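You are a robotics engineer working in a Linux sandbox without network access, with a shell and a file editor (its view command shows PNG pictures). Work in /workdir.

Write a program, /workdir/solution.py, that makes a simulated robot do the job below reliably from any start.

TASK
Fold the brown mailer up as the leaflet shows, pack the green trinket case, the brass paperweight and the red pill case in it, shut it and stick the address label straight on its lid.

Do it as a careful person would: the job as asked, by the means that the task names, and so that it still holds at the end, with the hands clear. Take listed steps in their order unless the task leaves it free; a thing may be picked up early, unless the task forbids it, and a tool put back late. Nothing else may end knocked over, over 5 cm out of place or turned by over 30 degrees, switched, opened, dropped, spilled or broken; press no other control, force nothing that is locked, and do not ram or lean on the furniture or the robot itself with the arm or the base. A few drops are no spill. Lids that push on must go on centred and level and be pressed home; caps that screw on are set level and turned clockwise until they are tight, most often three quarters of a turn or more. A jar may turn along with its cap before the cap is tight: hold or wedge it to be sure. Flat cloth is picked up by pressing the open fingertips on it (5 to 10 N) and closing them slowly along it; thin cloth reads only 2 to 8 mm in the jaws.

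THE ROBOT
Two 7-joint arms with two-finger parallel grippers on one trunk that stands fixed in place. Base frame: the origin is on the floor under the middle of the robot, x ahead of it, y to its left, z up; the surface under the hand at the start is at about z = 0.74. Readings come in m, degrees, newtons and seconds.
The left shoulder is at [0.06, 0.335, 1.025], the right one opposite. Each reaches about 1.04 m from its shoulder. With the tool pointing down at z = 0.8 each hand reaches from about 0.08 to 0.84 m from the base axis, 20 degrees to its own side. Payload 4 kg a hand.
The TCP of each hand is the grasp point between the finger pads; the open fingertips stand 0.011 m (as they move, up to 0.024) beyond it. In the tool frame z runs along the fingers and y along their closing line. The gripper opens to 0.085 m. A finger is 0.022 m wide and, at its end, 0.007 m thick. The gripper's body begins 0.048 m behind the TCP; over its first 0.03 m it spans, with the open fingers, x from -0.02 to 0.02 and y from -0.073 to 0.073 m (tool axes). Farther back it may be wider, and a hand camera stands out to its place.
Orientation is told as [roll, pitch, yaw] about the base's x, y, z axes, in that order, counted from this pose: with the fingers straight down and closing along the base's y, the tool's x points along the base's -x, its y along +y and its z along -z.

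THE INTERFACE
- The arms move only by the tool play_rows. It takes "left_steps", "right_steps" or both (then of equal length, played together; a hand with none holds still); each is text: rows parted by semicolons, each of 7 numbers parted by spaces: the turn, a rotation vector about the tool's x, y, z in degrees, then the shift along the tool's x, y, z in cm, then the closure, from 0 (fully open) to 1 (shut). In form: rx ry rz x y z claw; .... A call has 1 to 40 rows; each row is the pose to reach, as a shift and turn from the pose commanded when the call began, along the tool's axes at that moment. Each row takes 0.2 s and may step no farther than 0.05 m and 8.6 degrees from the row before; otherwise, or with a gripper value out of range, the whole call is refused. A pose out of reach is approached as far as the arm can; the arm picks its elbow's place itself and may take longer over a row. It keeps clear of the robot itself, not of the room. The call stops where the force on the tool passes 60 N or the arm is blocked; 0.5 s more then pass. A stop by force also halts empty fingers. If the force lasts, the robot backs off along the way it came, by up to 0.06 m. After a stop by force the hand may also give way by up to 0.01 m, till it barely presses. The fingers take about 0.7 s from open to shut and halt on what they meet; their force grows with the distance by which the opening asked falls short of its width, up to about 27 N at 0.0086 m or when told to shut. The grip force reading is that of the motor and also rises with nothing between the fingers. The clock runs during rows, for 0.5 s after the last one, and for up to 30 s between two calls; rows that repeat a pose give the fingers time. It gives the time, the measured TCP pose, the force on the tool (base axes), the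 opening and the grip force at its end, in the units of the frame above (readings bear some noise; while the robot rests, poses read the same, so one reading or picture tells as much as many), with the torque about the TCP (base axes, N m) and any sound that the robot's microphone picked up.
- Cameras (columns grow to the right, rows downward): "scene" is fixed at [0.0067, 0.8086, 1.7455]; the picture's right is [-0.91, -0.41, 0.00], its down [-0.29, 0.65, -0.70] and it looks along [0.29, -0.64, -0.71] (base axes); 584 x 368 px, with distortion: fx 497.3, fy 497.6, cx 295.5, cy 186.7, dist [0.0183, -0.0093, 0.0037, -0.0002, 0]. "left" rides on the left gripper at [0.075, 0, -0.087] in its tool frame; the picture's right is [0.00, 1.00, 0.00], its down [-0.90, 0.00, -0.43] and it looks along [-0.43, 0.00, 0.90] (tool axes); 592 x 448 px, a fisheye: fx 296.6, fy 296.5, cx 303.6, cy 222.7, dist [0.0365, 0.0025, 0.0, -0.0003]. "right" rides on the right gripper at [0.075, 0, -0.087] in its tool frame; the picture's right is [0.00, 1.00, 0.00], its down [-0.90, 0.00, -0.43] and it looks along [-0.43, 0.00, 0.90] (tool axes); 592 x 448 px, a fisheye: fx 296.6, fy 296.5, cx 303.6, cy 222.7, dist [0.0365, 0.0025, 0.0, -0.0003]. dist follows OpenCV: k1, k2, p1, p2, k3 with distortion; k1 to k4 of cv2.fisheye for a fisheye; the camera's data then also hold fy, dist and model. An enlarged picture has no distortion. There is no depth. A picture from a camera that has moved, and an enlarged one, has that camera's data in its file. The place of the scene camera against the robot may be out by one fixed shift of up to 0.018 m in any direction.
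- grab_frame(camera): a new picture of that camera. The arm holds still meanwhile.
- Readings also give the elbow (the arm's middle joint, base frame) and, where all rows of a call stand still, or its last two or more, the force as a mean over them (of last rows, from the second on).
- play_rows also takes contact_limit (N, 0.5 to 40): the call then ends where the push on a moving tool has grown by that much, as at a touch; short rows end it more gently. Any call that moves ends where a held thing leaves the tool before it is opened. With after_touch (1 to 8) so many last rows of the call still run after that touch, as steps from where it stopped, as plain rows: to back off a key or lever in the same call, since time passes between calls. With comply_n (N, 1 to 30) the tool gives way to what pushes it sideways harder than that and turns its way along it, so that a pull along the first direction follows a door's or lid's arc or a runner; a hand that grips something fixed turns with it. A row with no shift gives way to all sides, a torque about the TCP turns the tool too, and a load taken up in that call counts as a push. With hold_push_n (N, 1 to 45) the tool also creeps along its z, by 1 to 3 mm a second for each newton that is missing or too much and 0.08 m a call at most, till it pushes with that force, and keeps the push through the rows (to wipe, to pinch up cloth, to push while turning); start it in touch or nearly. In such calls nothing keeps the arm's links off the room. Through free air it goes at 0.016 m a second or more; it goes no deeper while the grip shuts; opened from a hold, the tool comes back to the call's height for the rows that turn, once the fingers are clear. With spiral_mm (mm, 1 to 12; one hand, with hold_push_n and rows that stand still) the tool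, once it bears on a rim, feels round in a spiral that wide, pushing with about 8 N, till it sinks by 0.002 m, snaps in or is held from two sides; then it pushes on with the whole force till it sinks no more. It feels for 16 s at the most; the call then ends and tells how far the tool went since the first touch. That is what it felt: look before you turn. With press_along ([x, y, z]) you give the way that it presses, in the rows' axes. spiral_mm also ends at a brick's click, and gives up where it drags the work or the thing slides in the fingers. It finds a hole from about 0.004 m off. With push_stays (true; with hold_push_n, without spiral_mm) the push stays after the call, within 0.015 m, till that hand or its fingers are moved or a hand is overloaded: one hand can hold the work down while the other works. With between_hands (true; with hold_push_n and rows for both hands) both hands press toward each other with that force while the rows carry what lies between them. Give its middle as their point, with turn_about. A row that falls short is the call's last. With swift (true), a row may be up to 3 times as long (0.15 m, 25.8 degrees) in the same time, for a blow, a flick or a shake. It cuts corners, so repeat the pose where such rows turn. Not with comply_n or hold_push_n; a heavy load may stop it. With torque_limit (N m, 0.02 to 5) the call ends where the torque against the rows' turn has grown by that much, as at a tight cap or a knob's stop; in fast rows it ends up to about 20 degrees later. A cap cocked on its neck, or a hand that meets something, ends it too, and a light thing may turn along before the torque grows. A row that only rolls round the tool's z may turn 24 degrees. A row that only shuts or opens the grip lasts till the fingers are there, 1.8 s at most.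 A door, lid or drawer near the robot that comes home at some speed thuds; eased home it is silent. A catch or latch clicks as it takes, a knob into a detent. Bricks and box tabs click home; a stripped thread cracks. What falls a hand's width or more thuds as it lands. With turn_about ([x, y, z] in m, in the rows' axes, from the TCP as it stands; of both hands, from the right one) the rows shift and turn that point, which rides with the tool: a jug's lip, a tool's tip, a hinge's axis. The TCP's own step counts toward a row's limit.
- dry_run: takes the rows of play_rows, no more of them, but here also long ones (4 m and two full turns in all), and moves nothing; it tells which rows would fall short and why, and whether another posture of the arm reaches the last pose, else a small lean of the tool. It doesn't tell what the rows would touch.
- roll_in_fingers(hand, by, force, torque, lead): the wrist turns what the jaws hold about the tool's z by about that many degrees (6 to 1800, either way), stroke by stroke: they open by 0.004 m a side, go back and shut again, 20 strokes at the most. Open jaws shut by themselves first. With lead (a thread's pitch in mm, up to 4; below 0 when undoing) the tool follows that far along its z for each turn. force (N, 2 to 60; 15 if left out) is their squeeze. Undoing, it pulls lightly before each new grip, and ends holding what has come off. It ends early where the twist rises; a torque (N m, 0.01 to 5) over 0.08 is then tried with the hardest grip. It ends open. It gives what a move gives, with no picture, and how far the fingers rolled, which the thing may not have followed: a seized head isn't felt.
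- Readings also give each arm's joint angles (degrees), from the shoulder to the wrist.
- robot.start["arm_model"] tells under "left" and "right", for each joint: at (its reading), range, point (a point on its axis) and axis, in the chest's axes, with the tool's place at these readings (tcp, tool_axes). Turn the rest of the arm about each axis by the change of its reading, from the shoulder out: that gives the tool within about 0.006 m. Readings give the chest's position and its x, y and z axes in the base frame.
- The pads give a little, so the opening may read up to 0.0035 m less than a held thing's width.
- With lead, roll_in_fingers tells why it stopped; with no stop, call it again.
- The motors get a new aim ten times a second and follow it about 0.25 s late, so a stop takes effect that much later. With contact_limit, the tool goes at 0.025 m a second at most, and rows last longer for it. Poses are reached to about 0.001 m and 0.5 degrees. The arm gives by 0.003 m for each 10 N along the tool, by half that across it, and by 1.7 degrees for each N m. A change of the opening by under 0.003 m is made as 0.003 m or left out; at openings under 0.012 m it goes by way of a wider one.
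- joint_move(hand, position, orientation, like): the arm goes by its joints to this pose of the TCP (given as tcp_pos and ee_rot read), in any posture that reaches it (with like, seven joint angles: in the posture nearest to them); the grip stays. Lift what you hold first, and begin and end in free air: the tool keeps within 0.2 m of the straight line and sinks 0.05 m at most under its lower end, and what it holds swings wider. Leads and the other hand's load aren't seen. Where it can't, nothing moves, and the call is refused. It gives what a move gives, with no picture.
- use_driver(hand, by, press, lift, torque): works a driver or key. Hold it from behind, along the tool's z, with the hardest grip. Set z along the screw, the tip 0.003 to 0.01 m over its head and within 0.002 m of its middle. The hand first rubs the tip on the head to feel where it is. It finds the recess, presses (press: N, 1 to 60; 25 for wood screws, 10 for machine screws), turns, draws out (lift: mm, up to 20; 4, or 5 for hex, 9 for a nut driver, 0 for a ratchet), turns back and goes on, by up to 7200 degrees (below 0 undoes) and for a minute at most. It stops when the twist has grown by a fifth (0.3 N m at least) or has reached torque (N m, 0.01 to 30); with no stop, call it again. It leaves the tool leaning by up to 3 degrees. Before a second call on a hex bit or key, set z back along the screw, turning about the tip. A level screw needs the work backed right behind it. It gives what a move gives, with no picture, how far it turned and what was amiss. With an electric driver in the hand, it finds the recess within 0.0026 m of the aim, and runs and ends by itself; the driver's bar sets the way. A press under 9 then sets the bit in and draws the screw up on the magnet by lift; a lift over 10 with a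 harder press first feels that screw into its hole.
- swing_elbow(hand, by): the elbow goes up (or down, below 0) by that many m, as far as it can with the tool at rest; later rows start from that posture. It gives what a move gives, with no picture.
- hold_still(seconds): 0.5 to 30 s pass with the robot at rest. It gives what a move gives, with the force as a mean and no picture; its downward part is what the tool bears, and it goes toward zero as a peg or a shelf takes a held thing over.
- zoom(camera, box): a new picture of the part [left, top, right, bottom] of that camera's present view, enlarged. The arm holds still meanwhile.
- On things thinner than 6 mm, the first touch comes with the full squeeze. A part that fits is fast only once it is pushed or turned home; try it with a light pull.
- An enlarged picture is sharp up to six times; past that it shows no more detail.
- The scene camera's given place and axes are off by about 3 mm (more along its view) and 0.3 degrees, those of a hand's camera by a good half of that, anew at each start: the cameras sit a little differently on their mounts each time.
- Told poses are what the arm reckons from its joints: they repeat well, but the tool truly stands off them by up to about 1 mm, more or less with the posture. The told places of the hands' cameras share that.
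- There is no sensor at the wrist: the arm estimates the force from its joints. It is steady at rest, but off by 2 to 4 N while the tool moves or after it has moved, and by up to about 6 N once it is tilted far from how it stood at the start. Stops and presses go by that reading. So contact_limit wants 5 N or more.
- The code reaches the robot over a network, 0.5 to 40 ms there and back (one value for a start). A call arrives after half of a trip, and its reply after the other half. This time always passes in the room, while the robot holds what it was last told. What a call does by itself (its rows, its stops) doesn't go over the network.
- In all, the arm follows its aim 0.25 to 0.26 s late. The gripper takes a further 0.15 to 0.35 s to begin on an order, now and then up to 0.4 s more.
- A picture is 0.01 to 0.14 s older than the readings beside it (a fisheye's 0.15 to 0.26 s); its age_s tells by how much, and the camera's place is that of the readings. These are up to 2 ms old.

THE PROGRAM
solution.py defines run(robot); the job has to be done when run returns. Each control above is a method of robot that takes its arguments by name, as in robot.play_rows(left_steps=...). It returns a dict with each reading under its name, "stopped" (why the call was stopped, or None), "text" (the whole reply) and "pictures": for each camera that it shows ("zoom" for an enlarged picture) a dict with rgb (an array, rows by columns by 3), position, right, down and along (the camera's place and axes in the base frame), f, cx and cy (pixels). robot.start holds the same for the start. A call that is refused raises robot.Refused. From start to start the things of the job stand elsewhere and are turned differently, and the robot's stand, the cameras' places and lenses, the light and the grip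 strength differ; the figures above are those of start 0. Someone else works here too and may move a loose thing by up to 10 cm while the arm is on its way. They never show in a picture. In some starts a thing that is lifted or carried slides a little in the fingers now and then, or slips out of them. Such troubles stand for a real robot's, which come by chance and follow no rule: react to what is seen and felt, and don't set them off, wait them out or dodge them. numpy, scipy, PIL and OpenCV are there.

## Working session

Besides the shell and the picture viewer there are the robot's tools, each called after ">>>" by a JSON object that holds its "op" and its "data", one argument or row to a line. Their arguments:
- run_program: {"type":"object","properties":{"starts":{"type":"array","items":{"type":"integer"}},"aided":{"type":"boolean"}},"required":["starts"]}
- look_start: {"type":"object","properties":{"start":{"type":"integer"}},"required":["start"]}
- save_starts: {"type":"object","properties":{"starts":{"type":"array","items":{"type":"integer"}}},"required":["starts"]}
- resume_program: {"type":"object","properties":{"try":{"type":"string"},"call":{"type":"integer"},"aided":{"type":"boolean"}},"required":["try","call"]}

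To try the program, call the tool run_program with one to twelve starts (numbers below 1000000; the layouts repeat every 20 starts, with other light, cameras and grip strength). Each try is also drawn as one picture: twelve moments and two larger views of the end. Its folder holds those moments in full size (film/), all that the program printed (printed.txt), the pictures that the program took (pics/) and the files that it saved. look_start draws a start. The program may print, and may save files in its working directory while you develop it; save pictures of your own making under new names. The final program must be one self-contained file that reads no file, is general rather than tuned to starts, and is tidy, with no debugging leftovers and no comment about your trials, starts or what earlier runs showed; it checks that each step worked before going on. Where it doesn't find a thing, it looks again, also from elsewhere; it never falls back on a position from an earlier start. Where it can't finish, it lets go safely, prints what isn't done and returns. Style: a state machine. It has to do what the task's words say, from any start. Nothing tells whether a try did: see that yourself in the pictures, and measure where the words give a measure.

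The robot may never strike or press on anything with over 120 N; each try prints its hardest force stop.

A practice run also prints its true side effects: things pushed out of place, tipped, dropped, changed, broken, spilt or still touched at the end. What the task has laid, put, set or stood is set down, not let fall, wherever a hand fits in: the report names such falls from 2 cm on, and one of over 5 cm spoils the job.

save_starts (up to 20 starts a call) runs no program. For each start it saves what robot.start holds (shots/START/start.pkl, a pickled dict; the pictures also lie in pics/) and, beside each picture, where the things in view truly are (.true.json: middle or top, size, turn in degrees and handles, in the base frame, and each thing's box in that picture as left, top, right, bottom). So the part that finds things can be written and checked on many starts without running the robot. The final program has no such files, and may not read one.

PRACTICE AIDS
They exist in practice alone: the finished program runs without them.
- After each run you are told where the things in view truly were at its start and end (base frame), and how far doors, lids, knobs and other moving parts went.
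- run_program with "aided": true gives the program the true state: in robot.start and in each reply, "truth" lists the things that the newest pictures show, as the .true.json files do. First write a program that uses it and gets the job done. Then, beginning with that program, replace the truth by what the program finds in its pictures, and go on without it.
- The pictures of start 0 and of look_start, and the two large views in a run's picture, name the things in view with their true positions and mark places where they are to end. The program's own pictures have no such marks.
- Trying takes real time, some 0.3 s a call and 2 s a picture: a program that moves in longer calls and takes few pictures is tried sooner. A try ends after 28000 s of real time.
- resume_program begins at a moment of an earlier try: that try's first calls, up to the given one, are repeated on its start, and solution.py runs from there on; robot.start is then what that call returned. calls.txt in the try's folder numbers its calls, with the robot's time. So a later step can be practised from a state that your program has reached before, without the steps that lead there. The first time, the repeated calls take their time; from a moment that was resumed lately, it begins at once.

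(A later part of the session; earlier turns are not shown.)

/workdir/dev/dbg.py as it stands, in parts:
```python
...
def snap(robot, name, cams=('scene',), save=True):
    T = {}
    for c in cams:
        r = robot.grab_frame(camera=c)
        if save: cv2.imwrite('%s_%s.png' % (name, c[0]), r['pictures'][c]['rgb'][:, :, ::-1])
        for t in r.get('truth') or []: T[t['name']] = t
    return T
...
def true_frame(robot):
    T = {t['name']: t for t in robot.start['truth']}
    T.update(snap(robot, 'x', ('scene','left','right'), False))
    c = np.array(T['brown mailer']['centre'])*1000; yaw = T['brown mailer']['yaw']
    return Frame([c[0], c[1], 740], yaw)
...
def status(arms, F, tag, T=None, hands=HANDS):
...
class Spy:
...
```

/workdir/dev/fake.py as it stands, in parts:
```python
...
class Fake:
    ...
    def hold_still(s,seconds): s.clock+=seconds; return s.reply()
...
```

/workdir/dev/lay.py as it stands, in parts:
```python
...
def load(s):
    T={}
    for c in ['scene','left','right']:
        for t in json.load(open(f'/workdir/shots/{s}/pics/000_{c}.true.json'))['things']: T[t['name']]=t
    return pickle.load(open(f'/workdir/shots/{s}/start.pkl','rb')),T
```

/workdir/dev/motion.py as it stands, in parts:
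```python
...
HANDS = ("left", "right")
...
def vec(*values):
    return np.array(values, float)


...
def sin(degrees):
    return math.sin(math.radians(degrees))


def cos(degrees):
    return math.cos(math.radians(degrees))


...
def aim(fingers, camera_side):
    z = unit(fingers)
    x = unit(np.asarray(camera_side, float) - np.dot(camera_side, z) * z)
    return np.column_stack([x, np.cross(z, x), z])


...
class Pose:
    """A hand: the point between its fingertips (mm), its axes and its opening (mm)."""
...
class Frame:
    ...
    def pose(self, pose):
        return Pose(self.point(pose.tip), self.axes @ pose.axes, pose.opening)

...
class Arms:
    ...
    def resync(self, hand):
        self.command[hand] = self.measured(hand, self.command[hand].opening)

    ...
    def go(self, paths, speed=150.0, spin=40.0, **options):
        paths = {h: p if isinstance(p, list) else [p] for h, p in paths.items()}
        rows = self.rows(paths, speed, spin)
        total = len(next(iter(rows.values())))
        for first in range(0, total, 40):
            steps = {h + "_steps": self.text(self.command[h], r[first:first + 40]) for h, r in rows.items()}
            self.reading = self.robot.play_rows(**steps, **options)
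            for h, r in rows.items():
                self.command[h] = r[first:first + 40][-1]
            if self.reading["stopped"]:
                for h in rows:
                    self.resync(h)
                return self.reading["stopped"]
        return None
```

```bash
cd /workdir; cat dev/dbg.py; cat dev/e1.py; cat dev/fake.py; cat dev/cam.py dev/lay.py dev/mont.py
```

```text
import pickle
np.set_printoptions(precision=1, suppress=True, linewidth=200)
SHORT = {'front wall':'FW','back wall':'BW','lid':'LID','tuck flap':'TF','left front ear':'lfe','right front ear':'rfe','left back ear':'lbe','right back ear':'rbe',
 'left outer wall':'lO','right outer wall':'rO','left wall top':'lT','right wall top':'rT','left inner wall':'lI','right inner wall':'rI','left lid wing':'lW','right lid wing':'rW'}
def snap(robot, name, cams=('scene',), save=True):
    T = {}
    for c in cams:
        r = robot.grab_frame(camera=c)
        if save: cv2.imwrite('%s_%s.png' % (name, c[0]), r['pictures'][c]['rgb'][:, :, ::-1])
        for t in r.get('truth') or []: T[t['name']] = t
    return T
def angles(T):
    s = ' '.join('%s=%.0f' % (v, T['brown mailer '+k]['now']) for k, v in SHORT.items() if 'brown mailer '+k in T and abs(T['brown mailer '+k]['now'])>0.5)
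    if 'brown mailer' in T:
        m = T['brown mailer']; s += ' |%.0f,%.0f,%.0f y%.0f t%s' % (*[1000*c for c in m['centre']], m['yaw'], m['tilt'])
    return s
def true_frame(robot):
    T = {t['name']: t for t in robot.start['truth']}
    T.update(snap(robot, 'x', ('scene','left','right'), False))
    c = np.array(T['brown mailer']['centre'])*1000; yaw = T['brown mailer']['yaw']
    return Frame([c[0], c[1], 740], yaw)
def log(*a):
    with open('log.txt','a') as f: print(*a, file=f)
FAKE = None
def status(arms, F, tag, T=None, hands=HANDS):
    if FAKE: FAKE.tag = tag+'+'; return
    s = '%-8s t=%.0f' % (tag, arms.reading['clock'])
    for h in hands:
        m = arms.measured(h, arms.command[h].opening)
        s += ' %s%s e%s F%s' % (h[0].upper(), F.local(m.tip), (m.tip-arms.command[h].tip) @ F.axes, arms.force(h) @ F.axes)
        if arms.command[h].opening > 0 or arms.width(h) > 0.3: s += ' w%.1f' % arms.width(h)
    known = ('clock','left_','right_','chest','left joints','right joints')
    extra = [l[:90] for l in arms.reading['text'].split('\n') if not l.startswith(known)]
    if T is None: T = {t['name']: t for t in arms.reading.get('truth') or []}
    import re
    s = re.sub(r'\[ +', '[', re.sub(r' +', ' ', s))
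    log('#%d'%getattr(arms.robot,'n',0), s, angles(T))

class Spy:
    def __init__(self, robot):
        self._r = robot; self.start = robot.start; self.Refused = robot.Refused; self.n = 0
    def __getattr__(self, name):
        f = getattr(self._r, name)
        def call(**k):
            self.n += 1
            r = f(**k)
            known = ('clock','left_','right_','chest','left joints','right joints','stops so far','taken')
            extra = [l[:260] for l in r['text'].split('\n') if not l.startswith(known)]
            if extra and name not in ('zoom','dry_run'): log('   #%d %s' % (self.n, name), extra)
            return r
        return call

def run(robot):
    robot = Spy(robot)
    A = Arms(robot); F = true_frame(robot); P = lambda *a: F.pose(Pose(*a))
    def st(tag, pic=False, hands=('right',)):
        if pic: snap(robot, tag, ('scene',))
        status(A, F, tag, None, hands)
    def finger(hinge, out, r, z, lean, cam):
        zax = -Z*cos(lean) - out*sin(lean); n = -out*cos(lean) + Z*sin(lean)
        return P(hinge + out*r + Z*z - n*11, aim(zax, cam), 0)
    exp = {482:'front', 406:'side'}[round(F.origin[0])]
    hold = aim(vec(sin(40),0,-cos(40)), X)
    hp, w = {'front':((-25,22,0),40), 'side':((0,0,0),80)}[exp]
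    hinge, out, L, cam = {'front':(vec(50,-56.5,0), -Y, 58, -Y), 'side':(vec(103,0,0), X, 121, -X)}[exp]
    f = lambda r, z, lean: finger(hinge, out, r, z, lean, cam)
    pol = lambda r, a, lean: f(r*cos(a), r*sin(a), lean)
    hold = aim(vec(sin(35),0,-cos(35)), -X)
    A.go({'left': P(vec(*hp)+Z*100, hold, w), 'right': f(L+6, 100, 0)}, speed=200); st('a', False, HANDS)
    A.go({'left': P(vec(*hp)+Z*12, hold, w), 'right': f(L+6, 5, 0)}, speed=200)
    A.go({'left': P(vec(*hp)-Z*4, hold, w), 'right': [f(L+6, -0.8, 0), f(L+6, -0.8, 0), f(L-4, -0.8, 0)]}, speed=30); st('dn', True, HANDS)
    if exp == 'front':
        A.go({'right': [pol(L-4, a, 0) for a in (4,8,12,16,20)]}, speed=30); st('l20')
        A.go({'right': [pol(L-4, a, 0) for a in (27,34,41,48,55)]}, speed=40); st('l55', True)
        A.go({'right': [pol(L+12, 55, 0)]}, speed=40); st('rel')
        A.go({'right': [pol(L+25, 30, 20), pol(L+15, 14, 45), pol(42, 24, 45)]}, speed=80); st('under', True)
        for a in (70,90,110,130):
            A.go({'right': [pol(42, b, 45) for b in list(range(30, a, 15))+[a]]}, speed=100); st('f%d'%a, a in (110,))
            A.go({'right': [pol(42, b, 45) for b in range(a, 29, -30)]+[pol(42,24,45)]}, speed=120); st('rel')
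        A.reading = robot.hold_still(seconds=8); st('wait', True)
    if exp == 'side':
        A.go({'right': [f(r, z, 0) for r,z in ((117,4),(117,8),(116,16),(113,28),(107,40))]}, speed=40); st('l40')
        A.go({'right': [f(r, z, 0) for r,z in ((100,50),(92,59),(82,68))]}, speed=40); st('l68', True)
        A.go({'right': [f(92,80,0)]}, speed=60); st('rel')
        A.go({'right': [f(140,70,20), f(135,16,45), f(100,16,45)]}, speed=120); st('under', True)
        A.go({'right': [f(70,16,45), pol(45, 30, 45)]}, speed=80); st('in')
        for a in (70,90,110):
            A.go({'right': [pol(45, b, 45) for b in list(range(30, a, 15))+[a]]}, speed=100); st('f%d'%a, a in (90,))
            A.go({'right': [pol(45, b, 45) for b in range(a, 29, -30)]+[pol(45,24,45)]}, speed=120); st('rel')
        A.reading = robot.hold_still(seconds=8); st('wait', True)
"""Offline kinematic stand-in: IK feasibility + hand/hand + hand/table clearance."""
import numpy as np, pickle, sys
from scipy.spatial.transform import Rotation as Rot
sys.path.insert(0, '/workdir/dev')
from lay import load
R0 = np.diag([-1.0, 1.0, -1.0])
def rod(a, t):
    K = np.array([[0,-a[2],a[1]],[a[2],0,-a[0]],[-a[1],a[0],0]])
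    return np.eye(3)+np.sin(t)*K+(1-np.cos(t))*K@K
class Arm:
    def __init__(s, m):
        s.q0=np.radians(m['at']); s.lim=np.radians(m['range']); s.pt=np.array(m['point'])+[0,0,1.0247]
        s.ax=np.array(m['axis']); s.ax/=np.linalg.norm(s.ax,axis=1)[:,None]
        s.tcp=np.array(m['tcp'])+[0,0,1.0247]; s.R=Rot.from_matrix(np.array(m['tool_axes']).T).as_matrix(); s.q=s.q0.copy()
    def fk(s,q):
        R=np.eye(3); t=np.zeros(3); P=[];A=[]
        for i in range(7):
            P.append(R@s.pt[i]+t); A.append(R@s.ax[i])
            r=rod(s.ax[i],q[i]-s.q0[i]); t=t+R@(s.pt[i]-r@s.pt[i]); R=R@r
        p=R@s.tcp+t; P=np.array(P);A=np.array(A)
        return p,R@s.R,np.vstack([np.cross(A,p-P).T,A.T]),P
    def ik(s,p,R,q,it=25,null=True):
        q=q.copy()
        for k in range(it):
            pp,RR,J,P=s.fk(q); e=np.r_[p-pp,0.3*Rot.from_matrix(R@RR.T).as_rotvec()]; J=J*np.array([1,1,1,.3,.3,.3])[:,None]
            lo=q-s.lim[:,0]; hi=s.lim[:,1]-q; m=np.radians(15)
            g=np.maximum(0,m-lo)-np.maximum(0,m-hi)
            if np.abs(e).max()<2e-4 and (k>=3 or not g.any()): break
            free=np.ones(7)
            for _ in range(3):
                Jf=J*free; Ji=Jf.T@np.linalg.inv(Jf@Jf.T+2e-5*np.eye(6)); dq=Ji@e
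                if null and k<3: dq+=np.clip((np.diag(free)-Ji@Jf)@g*0.5,-0.03,0.03)
                bad=((q+dq<s.lim[:,0])|(q+dq>s.lim[:,1]))&(free>0)&(np.minimum(lo,hi)<1e-6)
                if not bad.any(): break
                free[bad]=0
            dq*=min(1,0.3/max(1e-9,np.abs(dq).max())); q=np.clip(q+dq,s.lim[:,0],s.lim[:,1])
        pp,RR,_,_=s.fk(q)
        return q,np.linalg.norm(p-pp)*1000,np.degrees(Rot.from_matrix(R@RR.T).magnitude())
    def margin(s,q=None):
        q=s.q if q is None else q
        m=np.degrees(np.minimum(q-s.lim[:,0],s.lim[:,1]-q)); return m.min(),int(m.argmin())+1
def reach(w): return np.sqrt(57.5**2-(w/2-5.5)**2)-33.2
def boxes(w):
    """(lo,hi) boxes in the tool frame about the TCP, mm"""
    t=reach(w); h=w/2; B=[]
    for sg in (1,-1):
        def add(x,y0,y1,z0,z1): B.append(([-x,min(sg*y0,sg*y1),z0],[x,max(sg*y0,sg*y1),z1]))
        add(11,h,h+7,t-8,t); add(11,h,h+12,t-38,t-8); add(14,h,h+29,t-52,t-39)
        yo=63+10*w/85; y0=h+31
        for k in range(4):
            z1=t-52+(-70-(t-52))*k/4; z0=t-52+(-70-(t-52))*(k+1)/4
            add(17,max(0,h*(1-k/3)),y0+(yo-y0)*(k+1)/4,z0,z1)
    B+=[([-20,-35,-80],[20,35,-44]),([-20,-42-31*w/85,-95],[20,42+31*w/85,-70]),([-37,-26,-300],[37,26,-78]),([-26,-40,-300],[26,40,-78]),
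        ([60,-18,-116],[98,18,-76]),([37,-12,-118],[62,12,-100]),([-58,-16,-124],[-35,16,-81]),([37,-46,-183],[82,46,-136])]
    return np.array(B,float)
def cloud(w,step=8):
    out=[]
    for lo,hi in boxes(w):
        g=[np.linspace(lo[i],hi[i],max(2,int((hi[i]-lo[i])/step)+1)) for i in range(3)]
        G=np.stack(np.meshgrid(*g,indexing='ij'),-1).reshape(-1,3)
        out.append(G[(np.isclose(G,lo)|np.isclose(G,hi)).sum(1)>=2])
    return np.vstack(out)
_C={}
def hand_points(p,R,w):
    k=round(w/2)*2
    if k not in _C: _C[k]=cloud(min(k,85))
    return p+_C[k]@R.T
def dist(points,p,R,w,detail=False):
    B=boxes(w); L=(points-p)@R
    d=np.maximum(B[None,:,0]-L[:,None],L[:,None]-B[None,:,1])
    D=np.linalg.norm(np.maximum(d,0),axis=2)+np.minimum(d.max(2),0)
    if detail:
        i,j=np.unravel_index(D.argmin(),D.shape); return D[i,j],i,L[i]
    return D.min()
class Fake:
    class Refused(Exception): pass
    def __init__(s,n):
        s.start,s.T=load(n); s.n=n; s.start['truth']=list(s.T.values()); s.clock=0; s.notes=[]; s.tag=''; s.calls=0
        s.arm={h:Arm(s.start['arm_model'][h]) for h in ('left','right')}
        s.cmd={h:(np.array(s.start[h+'_tcp_pos']),Rot.from_euler('xyz',s.start[h+'_ee_rot'],degrees=True).as_matrix()@R0,85.) for h in s.arm}
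        s.stats={}; s.trace=[]
    def reply(s):
        r={'stopped':None,'text':'','clock':s.clock,'pictures':s.start['pictures'],'truth':s.start['truth']}
        for h,(p,R,w) in s.cmd.items():
            r[h+'_tcp_pos']=p.tolist(); r[h+'_ee_rot']=Rot.from_matrix(R@R0).as_euler('xyz',degrees=True).tolist()
            r[h+'_force']=[0,0,0]; r[h+'_moment']=[0,0,0]; r[h+'_gripper_width']=w/1000; r[h+'_gripper_force']=0; r[h+'_joint angles']=np.degrees(s.arm[h].q).tolist()
        return r
    def check(s,errs):
        st=s.stats.setdefault(s.tag,{'err':(0,''),'margin':(999,''),'hh':999,'table':(999,'')})
        for h,e in errs.items():
            st['err']=max(st['err'],(e,h[0])); m,j=s.arm[h].margin(); st['margin']=min(st['margin'],(m,h[0]+str(j)))
        (pl,Rl,wl),(pr,Rr,wr)=s.cmd['left'],s.cmd['right']
        Lp,Rp=hand_points(pl*1000,Rl,wl),hand_points(pr*1000,Rr,wr)
        if np.linalg.norm(pl-pr)<0.45: st['hh']=min(st['hh'],dist(Lp,pr*1000,Rr,wr))
        for P,(p,R,w),h in ((Lp,s.cmd['left'],'l'),(Rp,s.cmd['right'],'r')):
            far=((P-p*1000)@R[:,2])<reach(w)-9
            st['table']=min(st['table'],(P[far,2].min()-740,h))
        s.trace.append((s.tag,dict(s.cmd),{h:np.degrees(a.q) for h,a in s.arm.items()}))
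    def play_rows(s,left_steps=None,right_steps=None,**k):
        s.calls+=1
        rows={h:np.array([[float(v) for v in r.split()] for r in t.split(';')]) for h,t in (('left',left_steps),('right',right_steps)) if t}
        base=dict(s.cmd); n=len(next(iter(rows.values()))); assert n<=40
        for i in range(n):
            errs={}
            for h,r in rows.items():
                p0,Rb,_=base[h]; p=p0+Rb@r[i,3:6]/100; R=Rb@Rot.from_rotvec(r[i,:3],degrees=True).as_matrix()
                lim=3 if k.get('swift') else 1
                assert np.linalg.norm(p-s.cmd[h][0])<=0.05*lim and np.degrees(Rot.from_matrix(R@s.cmd[h][1].T).magnitude())<=8.6*lim,(s.tag,'step')
                s.cmd[h]=(p,R,85*(1-r[i,6])); a=s.arm[h]; a.q,ep,er=a.ik(p,R,a.q); errs[h]=max(ep,er)
            s.check(errs)
        s.clock+=0.2*n+0.5
        return s.reply()
    def joint_move(s,hand,position,orientation,like=None):
        s.calls+=1
        a=s.arm[hand]; p=np.array(position); R=Rot.from_euler('xyz',orientation,degrees=True).as_matrix()@R0
        seeds=[np.radians(like)] if like is not None else [np.r_[a.q[:6],a.q[6]+d] for d in (0,-2,2,-4,4)]
        best=min((a.ik(p,R,np.clip(q,a.lim[:,0],a.lim[:,1]),80) for q in seeds),key=lambda r:(max(r[1:])>0.5,np.abs(r[0]-a.q).sum()))
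        a.q=best[0]; s.cmd[hand]=(p,R,s.cmd[hand][2]); s.check({hand:max(best[1:])}); s.clock+=3
        return s.reply()
    def hold_still(s,seconds): s.clock+=seconds; return s.reply()
    def grab_frame(s,camera): return s.reply()
    def report(s,all=False):
        out=[]
        for t,v in s.stats.items():
            bad=[]
            if v['err'][0]>0.8: bad.append('ERR %s%.0f'%(v['err'][1],v['err'][0]))
            if v['margin'][0]<4 or all: bad.append('j:%s=%.0f'%(v['margin'][1],v['margin'][0]))
            if v['hh']<8 or all: bad.append('hh=%.0f'%v['hh'])
            if v['table'][0]<2 or all: bad.append('tab:%s=%.0f'%(v['table'][1],v['table'][0]))
            if bad: out.append('%s[%s]'%(t,' '.join(bad)))
        return 't=%.0f '%s.clock+' '.join(out)
if __name__=='__main__':
    import importlib.util, os
    spec=importlib.util.spec_from_file_location('sol','/workdir/solution.py'); m=importlib.util.module_from_spec(spec); spec.loader.exec_module(m)
    os.makedirs('/tmp/fk',exist_ok=True); os.chdir('/tmp/fk')
    al='-a' in sys.argv
    for n in [int(a) for a in sys.argv[1:] if a!='-a'] or range(20):
        f=Fake(n); m.FAKE=f; m.run(f); print(n,f.report(al))
import numpy as np, cv2
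def project(pic, P):
    P = np.asarray(P, float); d = P - np.asarray(pic['position'])
    x = d @ np.asarray(pic['right']); y = d @ np.asarray(pic['down']); z = d @ np.asarray(pic['along'])
    f = pic['f']; fy = pic.get('fy', f); k = pic.get('dist')
    if pic.get('model') == 'fisheye':
        r = np.hypot(x, y) + 1e-12; th = np.arctan2(r, z); t2 = th*th
        s = th*(1+t2*(k[0]+t2*(k[1]+t2*(k[2]+t2*k[3]))))/r
        a, b = x*s, y*s
    else:
        z = np.maximum(z, 1e-4)
        a, b = x/z, y/z
        if k is not None:
            r2 = a*a+b*b; g = 1+r2*(k[0]+r2*(k[1]+r2*k[4]))
            a, b = a*g+2*k[2]*a*b+k[3]*(r2+2*a*a), b*g+k[2]*(r2+2*b*b)+2*k[3]*a*b
    return np.stack([pic['cx']+f*a, pic['cy']+fy*b], -1)
def rect(pic, o, ex, ey, nx, ny):
    g = np.asarray(o)+np.arange(nx)[None,:,None]*np.asarray(ex)+np.arange(ny)[:,None,None]*np.asarray(ey)
    uv = project(pic, g).astype(np.float32)
    return cv2.remap(pic['rgb'], uv[...,0], uv[...,1], cv2.INTER_CUBIC)
import json,pickle,sys,numpy as np
def load(s):
    T={}
    for c in ['scene','left','right']:
        for t in json.load(open(f'/workdir/shots/{s}/pics/000_{c}.true.json'))['things']: T[t['name']]=t
    return pickle.load(open(f'/workdir/shots/{s}/start.pkl','rb')),T
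import sys,cv2,numpy as np,os
def mont(files,cols,h,out='/workdir/v.png',rot=False):
    ims=[]
    for f in files:
        x=cv2.imread(f if f.endswith('.png') else f+'.png')
        if x is None: print('missing',f); continue
        if rot: x=cv2.rotate(x,cv2.ROTATE_180)
        x=cv2.resize(x,(int(x.shape[1]*h/x.shape[0]),h),interpolation=cv2.INTER_CUBIC if h>x.shape[0] else cv2.INTER_AREA)
        cv2.putText(x,os.path.basename(f).replace('.png',''),(4,16),0,0.55,(0,255,255),2)
        ims.append(x)
    rows=[np.hstack(ims[i:i+cols]) for i in range(0,len(ims),cols)]
    W=max(r.shape[1] for r in rows)
    cv2.imwrite(out,np.vstack([np.pad(r,((0,0),(0,W-r.shape[1]),(0,0))) for r in rows]))
if __name__=='__main__':
    a=sys.argv[1:]; rot=False
    if a[0]=='-r': rot=True; a=a[1:]
    mont(a[2:],int(a[0]),int(a[1]),rot=rot)
```

View /workdir/start0/pics/000_scene.png

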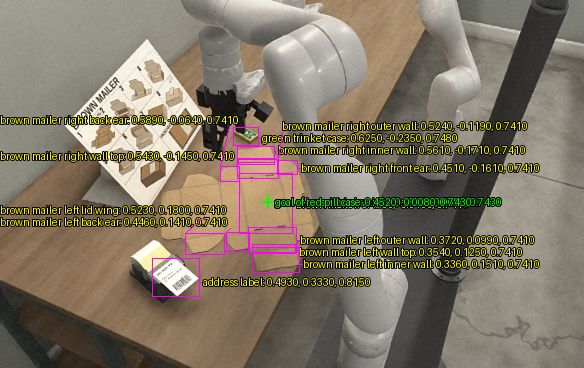

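```bash
cd /workdir; ls runs runs/*|head -80; python3 - <<'E'
import sys; sys.path.insert(0,'dev')
from lay import load
import numpy as np
for s in range(20):
    st,T=load(s)
    def f(n):
        for k,v in T.items():
            if k.startswith(n) and 'centre' in v: return '%4.0f,%4.0f y%4.0f'%(v['centre'][0]*1000,v['centre'][1]*1000,v['yaw'])
        return '-'
    print(s,f('brown mailer'),'|',f('green'),'|',f('brass'),'|',f('red'),'|',f('address'),'|',f('leaf') )
print(list(T))
E
```

```text
runs:
002_start3
003_start3
004_start15
005_start15
006_start1
006_start15
006_start6
007_start1
007_start15
007_start6
008_start1
008_start15

runs/002_start3:
calls.txt
film
film.png
leaf.pkl
leaf.png
pics
printed.txt
scene.pkl
scene.png
solution.py
top.pkl
top.png
topzoom.pkl
topzoom.png
z0.pkl
z0.png
z1.pkl
z1.png
z2.pkl
z2.png
z3.pkl
z3.png
z4.pkl
z4.png

runs/003_start3:
calls.txt
d0.pkl
d0.png
d0z.pkl
d0z.png
d1.pkl
d1.png
film
film.png
g0.pkl
g0.png
g1.pkl
g1.png
g2.pkl
g2.png
g2z.pkl
g2z.png
g3.pkl
g3.png
pics
printed.txt
sc.pkl
sc.png
solution.py
topa.pkl
topa.png
topb.pkl
topb.png
topz1a.pkl
topz1a.png
topz1b.pkl
topz1b.png
topz2a.pkl
topz2a.png
topz2b.pkl
topz2b.png
z0.pkl
z0.png
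z1.pkl
0  448, -10 y -55 |  625,-235 y  74 |  458,-350 y-109 |  338,-247 y  55 |  493, 333 y-107 | -
1  406, -52 y -90 |  683,-174 y-156 |  533,-248 y-153 |  405,-363 y  32 |  468, 310 y -89 | -
2  436,  76 y -61 |  383,-179 y  96 |  556,-254 y  69 |  648,-172 y-112 |  350, 400 y -94 | -
3  332,  47 y -92 |  315,-329 y-136 |  491,-197 y -27 |  426,-308 y 145 |  465, 299 y -53 | -
4  432, 124 y -81 |  651, -71 y-139 |  337,-184 y  -6 |  502,-138 y-131 |  354, 390 y -62 | -
5  472, -53 y -66 |  578,-313 y -72 |  416,-333 y-119 |  374,-231 y 150 |  396, 278 y -77 | -
6  388,  25 y -86 |  677,-188 y  -4 |  372,-300 y 105 |  564,-233 y-105 |  563, 235 y-112 | -
7  498, -60 y -53 |  715,-242 y  90 |  496,-298 y -66 |  388,-330 y  95 |  611, 217 y -60 | -
8  413, 182 y -90 |  634, -57 y  89 |  473,-144 y-174 |  368,-260 y -77 |  483, 411 y -97 | -
9  556,  16 y -83 |  613,-249 y 177 |  493,-382 y 173 |  401,-332 y-101 |  634, 314 y-105 | -
10  538,  -6 y-101 |  665,-270 y -66 |  525,-457 y -92 |  476,-336 y -20 |  642, 188 y -64 | -
11  536,-157 y -85 |  540,-479 y-130 |  651,-480 y -11 |  409,-388 y-131 |  652, 113 y -88 | -
12  473,  -4 y-103 |  748,-225 y 125 |  552,-420 y 144 |  379,-263 y   3 |  642, 205 y-120 | -
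13  565,  31 y -83 |  709,-298 y -13 |  616,-246 y  73 |  436,-376 y   5 |  605, 348 y-113 | -
14  450,  23 y-109 |  466,-235 y-173 |  539,-324 y  31 |  718,-199 y  92 |  635, 259 y -77 | -
15  482,  16 y -90 |  529,-370 y -72 |  670,-165 y -21 |  392,-294 y -93 |  564, 278 y -63 | -
16  486, -59 y -73 |  630,-354 y -19 |  518,-333 y-115 |  417,-387 y-171 |  563, 251 y -73 | -
17  465, -30 y -80 |  428,-292 y 169 |  452,-435 y  36 |  613,-270 y -16 |  355, 284 y-108 | -
18  475,  24 y -68 |  379,-287 y-149 |  534,-294 y-129 |  712,-218 y 133 |  646, 291 y -83 | -
19  436, -73 y -59 |  565,-316 y 148 |  482,-383 y -82 |  585,-408 y-179 |  495, 230 y-105 | -
['brown mailer', 'green trinket case', 'brown mailer inside', 'brass paperweight', 'red pill case', 'address label', 'brown mailer left outer wall', 'brown mailer left wall top', 'brown mailer left front ear', 'brown mailer left inner wall', 'brown mailer left back ear', 'brown mailer front wall', 'brown mailer back wall', 'brown mailer left lid wing', 'brown mailer lid', 'brown mailer right inner wall']
```

```bash
cd /workdir; python3 dev/mont.py 2 700 runs/002_start3/topzoom runs/002_start3/leaf; cat runs/008_start1/log.txt runs/008_start15/log.txt | cut -c1-220
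```

```text
#4 a t=4 L[0.8 0. 99.7] e[0.8 0. -0.3] F[-1.4 -1.3 0.3] w79.2 R[241.7 0. 100.3] e[0.7 0. 0.3] F[0.9 -0.6 0.9]  |406,-52,741 y-90 t0
#7 dn t=7 L[1.4 0.3 7.7] e[1.4 0.3 11.7] F[-4. -3. 21.8] w83.2 R[235. -0.9 -0. ] e[4. -0.9 0.8] F[7.4 -2.5 2.2]  |406,-52,741 y-90 t0
#8 l40 t=9 R[224. -0.8 40.7] e[3. -0.8 0.7] F[7.3 -0. 3.8] rO=5 rT=16 rI=15 |406,-52,741 y-90 t0
#10 l68 t=11 R[196.1 -0.4 68.5] e[0.1 -0.4 0.5] F[-0.2 0. 0.4] rT=8 rI=-2 |406,-52,741 y-90 t0
#11 rel t=12 R[206.2 -0.5 80.2] e[0.2 -0.5 0.2] F[-0.3 0.2 1.4] rT=8 rI=-2 |406,-52,741 y-90 t0
#13 under t=14 R[216.6 0.3 9.3] e[5.8 0.3 1.1] F[10.9 -0.6 6.6] rT=4 rI=-4 |406,-51,741 y-90 t0
#14 in t=15 R[149.8 -1.1 14.6] e[0. -1.1 -0.1] F[0.1 1.4 3.1] rT=7 rI=-2 |406,-51,741 y-90 t0
#15 f70 t=16 R[126.5 -0.6 34.7] e[0.3 -0.6 0.2] F[-0.3 1.1 -0.1] rT=7 rI=-2 |406,-51,741 y-90 t0
#16 rel t=18 R[152.2 -0.9 10.8] e[0.3 -0.9 0.3] F[-1.6 0.3 1.5] rT=7 rI=-2 |406,-51,741 y-90 t0
#18 f90 t=19 R[110.8 -0.7 37.7] e[-0. -0.7 0.5] F[1.1 2. 1.2] rT=7 rI=-2 |406,-51,741 y-90 t0
#19 rel t=20 R[152.2 -0.6 10.6] e[0.3 -0.6 0.1] F[-2.3 -1.6 1.3] rT=7 rI=-2 |406,-51,741 y-90 t0
#20 f110 t=22 R[95.1 -0.6 35.5] e[-0.3 -0.6 1. ] F[-0.4 1.1 2.8] rT=7 rI=-2 |406,-51,741 y-90 t0
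#21 rel t=24 R[151.6 -0.8 10.9] e[-0.3 -0.8 0.4] F[-0.1 1.3 4.4] rT=7 rI=-2 |406,-51,741 y-90 t0
#23 wait t=32 R[152.2 -0.3 11. ] e[0.3 -0.3 0.4] F[-1.1 1. 4.2] rT=7 rI=-2 |406,-51,741 y-90 t0
   #4 play_rows ['left hand out of reach, approached as far as the arm can: row 11 (row 11: joint 7 at its end (1 is at the shoulder); short by 0.01 m and 5.0 degrees)']
#4 a t=4 L[-33.9 26.1 122.9] e[-8.9 4.1 22.9] F[-0.4 -0.4 1.1] w43.5 R[67.1 -120.7 113.6] e[17.1 10.8 13.6] F[-0.8 -0.8 1. ] w7.1  |482,16,741 y-90 t0
   #5 play_rows ['left hand out of reach, approached as far as the arm can: row 2 (row 2: joint 7 at its end (1 is at the shoulder); short by 0.016 m and 0.0 degrees)']
#7 dn t=6 L[-38.3 22.2 64.7] e[-13.3 0.2 68.7] F[0.1 0.9 0.9] w39.4 R[67.2 -110.5 44.5] e[17.2 11. 45.3] F[-1.2 1. 1.1]  |482,16,741 y-90 t0
#8 l20 t=8 R[67.5 -106.6 63.9] e[17.5 11.7 45.4] F[-1.2 0.3 1.6]  |482,16,741 y-90 t0
#10 l55 t=9 R[67. -86.9 90.5] e[17. 11.6 46.2] F[-2.5 1.6 2.2]  |482,16,741 y-90 t0
#11 rel t=10 R[66.8 -96.2 102.7] e[16.8 11.5 45.3] F[-2.2 0.5 2.8]  |482,16,741 y-90 t0
#13 under t=13 R[67.4 -91.1 54.5] e[17.4 11.6 45.2] F[1.1 0.4 0.7]  |482,16,741 y-90 t0
#14 f70 t=15 R[67.4 -67. 77.1] e[17.4 11.7 45.5] F[-1.3 1.6 -0.2]  |482,16,741 y-90 t0
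#15 rel t=16 R[67.3 -91.4 54.4] e[17.3 11.3 45.1] F[-2.7 2. 1.2]  |482,16,741 y-90 t0
#16 f90 t=17 R[67.6 -52. 80.1] e[17.6 12.3 45.9] F[-2. 1.5 1. ]  |482,16,741 y-90 t0
#17 rel t=18 R[67.8 -91.2 54.5] e[17.8 11.5 45.2] F[-1.7 0.6 2.8]  |482,16,741 y-90 t0
#19 f110 t=20 R[67.2 -38.2 77.2] e[17.2 11.7 45.5] F[-3. 1.3 2.3]  |482,16,741 y-90 t0
#20 rel t=22 R[67.2 -91.5 54.6] e[17.2 11.2 45.3] F[-1. 0.7 1.8]  |482,16,741 y-90 t0
#21 f130 t=24 R[67.3 -25.9 69.2] e[17.3 11.4 44.8] F[-0.4 1.2 2.1]  |482,16,741 y-90 t0
#22 rel t=25 R[67.4 -91.6 55. ] e[17.4 11.1 45.7] F[-1.5 2.7 2. ]  |482,16,741 y-90 t0
#24 wait t=34 R[67.3 -91.5 54.9] e[17.3 11.2 45.6] F[-1.4 2.7 2.1]  |482,16,741 y-90 t0
```

View /workdir/v.png

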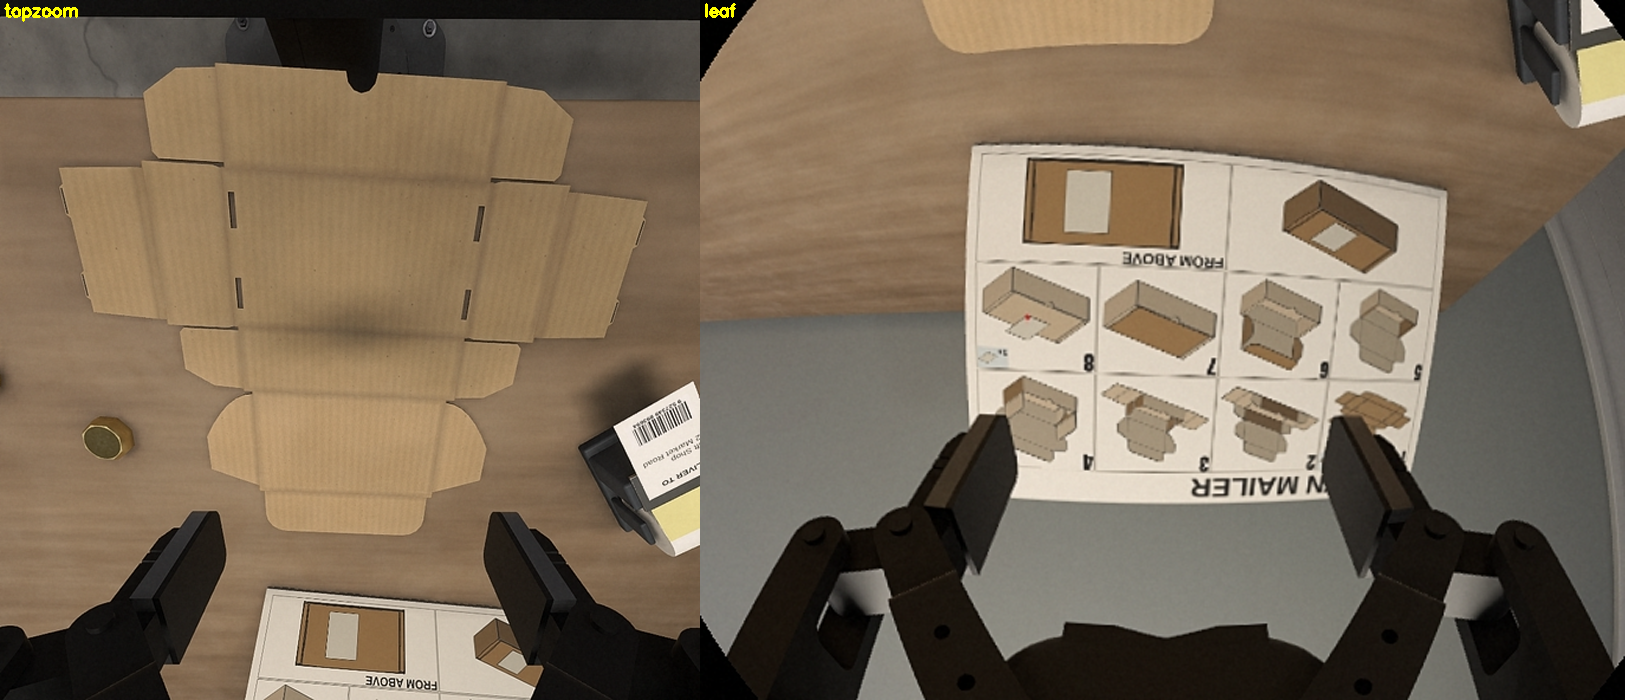

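```bash
cd /workdir; python3 - <<'E'
import re
s=open('dev/motion.py').read()
s=s.replace('''            if self.reading["stopped"]:
                for h in rows:
                    self.resync(h)
                return self.reading["stopped"]
        return None''','''            halted = self.reading["stopped"] or ("out of reach" if "out of reach" in self.reading["text"] else None)
            if halted:
                for h in rows:
                    self.resync(h)
                return halted
        return None''')
open('dev/motion.py','w').write(s)
E
cat > dev/e1.py <<'E'

def run(robot):
    robot = Spy(robot)
    A = Arms(robot); F = true_frame(robot); P = lambda *a: F.pose(Pose(*a))
    def st(tag, pic=False, hands=('right',)):
        if pic: snap(robot, tag, ('scene',))
        status(A, F, tag, None, hands)
    exp = {482:'front', 406:'side', 388:'front2'}[round(F.origin[0])]
    hold = aim(vec(sin(40),0,-cos(40)), X)
    down = aim(-Z, -Y)
    if exp.startswith('front'):
        hp, w = vec(5,22,0), 40
        u = 32
        f = lambda v, z: P(vec(u, v-11, z), down, 0)
        arc = lambda r, a: f(-56.5-r*cos(a), r*sin(a)-0.8)
        A.go({'left': P(hp+Z*100, hold, w), 'right': f(-122, 100)}, speed=200); st('a', False, HANDS)
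        A.go({'left': P(hp+Z*12, hold, w), 'right': f(-122, 5)}, speed=200)
        A.go({'left': P(hp-Z*4, hold, w), 'right': [f(-120, -0.8), f(-120, -0.8), f(-109, -0.8)]}, speed=30); st('dn', False, HANDS)
        A.go({'right': [arc(52.5, a) for a in (4,8,12,16,20)]}, speed=30); st('l20')
        A.go({'right': [arc(53, a) for a in (27,34,41,48,55,62)]}, speed=40); st('l62', True)
        if exp == 'front':
            A.go({'right': [f(-125, 46)]}, speed=60); st('rel')
            A.go({'right': [f(-122, 8)]}, speed=100)
            A.go({'right': [f(-95, 18), f(-75, 35)]}, speed=60); st('push', True)
            for a in (90,105,120,135):
                A.go({'right': f(-56.5-1.5+35*math.tan(math.radians(a-90)), 35)}, speed=60); st('f%d'%a, a in (120,))
                A.go({'right': f(-100, 35)}, speed=100); st('rel')
            A.reading = robot.hold_still(seconds=8); st('wait', True)
        else:
            A.go({'right': [f(-88, 40), f(-86, 30)]}, speed=30); st('slide')
            A.go({'right': [f(-58, 35)]}, speed=60); st('f90')
            A.go({'right': [f(-44, 35)]}, speed=60); st('f110')
            A.go({'right': [f(-100, 35)]}, speed=100); st('rel', True)
            A.go({'right': [f(-44, 35)]}, speed=100); st('f110')
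            A.reading = robot.hold_still(seconds=5); st('wait')
            A.go({'right': [f(-100, 35)]}, speed=100); st('rel')
            A.go({'right': [f(-100, 90), f(-10,90), f(-10,45)]}, speed=150); st('over')
            for v in (-40,-55,-70):
                A.go({'right': [f(v+11, 35)]}, speed=60); st('back%d'%v)
                A.go({'right': [f(-10, 45)]}, speed=100); st('rel')
    if exp == 'side':
        hp, w = vec(0,0,0), 80
        f = lambda u, z: P(vec(u+7, 0, z), down, 0)
        arc = lambda r, a: f(166+r*cos(a), r*sin(a)-0.8)
        A.go({'left': P(hp+Z*100, hold, w), 'right': f(232, 100)}, speed=200); st('a', False, HANDS)
        A.go({'left': P(hp+Z*12, hold, w), 'right': f(232, 5)}, speed=200)
        A.go({'left': P(hp-Z*4, hold, w), 'right': [f(230, -0.8), f(230, -0.8), f(220, -0.8)]}, speed=30); st('dn', False, HANDS)
        A.go({'right': [arc(54, a) for a in (4,10,20,30,40)]}, speed=40); st('l40')
        A.go({'right': [arc(54, a) for a in (50,60,70)]}, speed=40); st('l70', True)
        A.go({'right': [f(235, 50)]}, speed=80); st('rel')
        lean = aim(vec(-sin(50),0,-cos(50)), -Y)
        g = lambda u, z: P(vec(u, 0, z), lean, 0)
        A.go({'right': [g(245, 40), g(235,8)]}, speed=120); st('low', True)
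        A.go({'right': [g(205, 8), g(170,8)]}, speed=60); st('in')
        A.go({'right': [g(150, 12), g(138,30)]}, speed=60); st('in2', True)
        for a in (70,90,110):
            A.go({'right': g(103+45*cos(a)+7, 45*sin(a))}, speed=100); st('f%d'%a, a in (90,))
            A.go({'right': g(160,15)}, speed=120); st('rel')
        st('end', True)
E
cat dev/motion.py dev/dbg.py dev/e1.py > solution.py; python3 dev/fake.py 15 1 6
```

```text
15 t=32 rel+[hh=1] f135+[hh=4]
1 t=23 
6 t=29 f90+[hh=4] rel+[hh=-1] over+[hh=-1] back-40+[hh=-1] back-55+[hh=-1] back-70+[hh=-1]
```

```bash
cd /workdir; python3 - <<'E'
s=open('dev/e1.py').read()
s=s.replace("f = lambda v, z: P(vec(u, v-11, z), down, 0)","f = lambda v, z: P(vec(u, v-11, z), down if v < -80 else aim(vec(-sin(20),0,-cos(20)), -Y), 0)")
s=s.replace("hp, w = vec(5,22,0), 40","hp, w = vec(0,22,0), 40")
open('dev/e1.py','w').write(s)
E
cat dev/motion.py dev/dbg.py dev/e1.py > solution.py; python3 dev/fake.py 15 1 6
```

```text
15 t=32 
1 t=23 
6 t=29 
```

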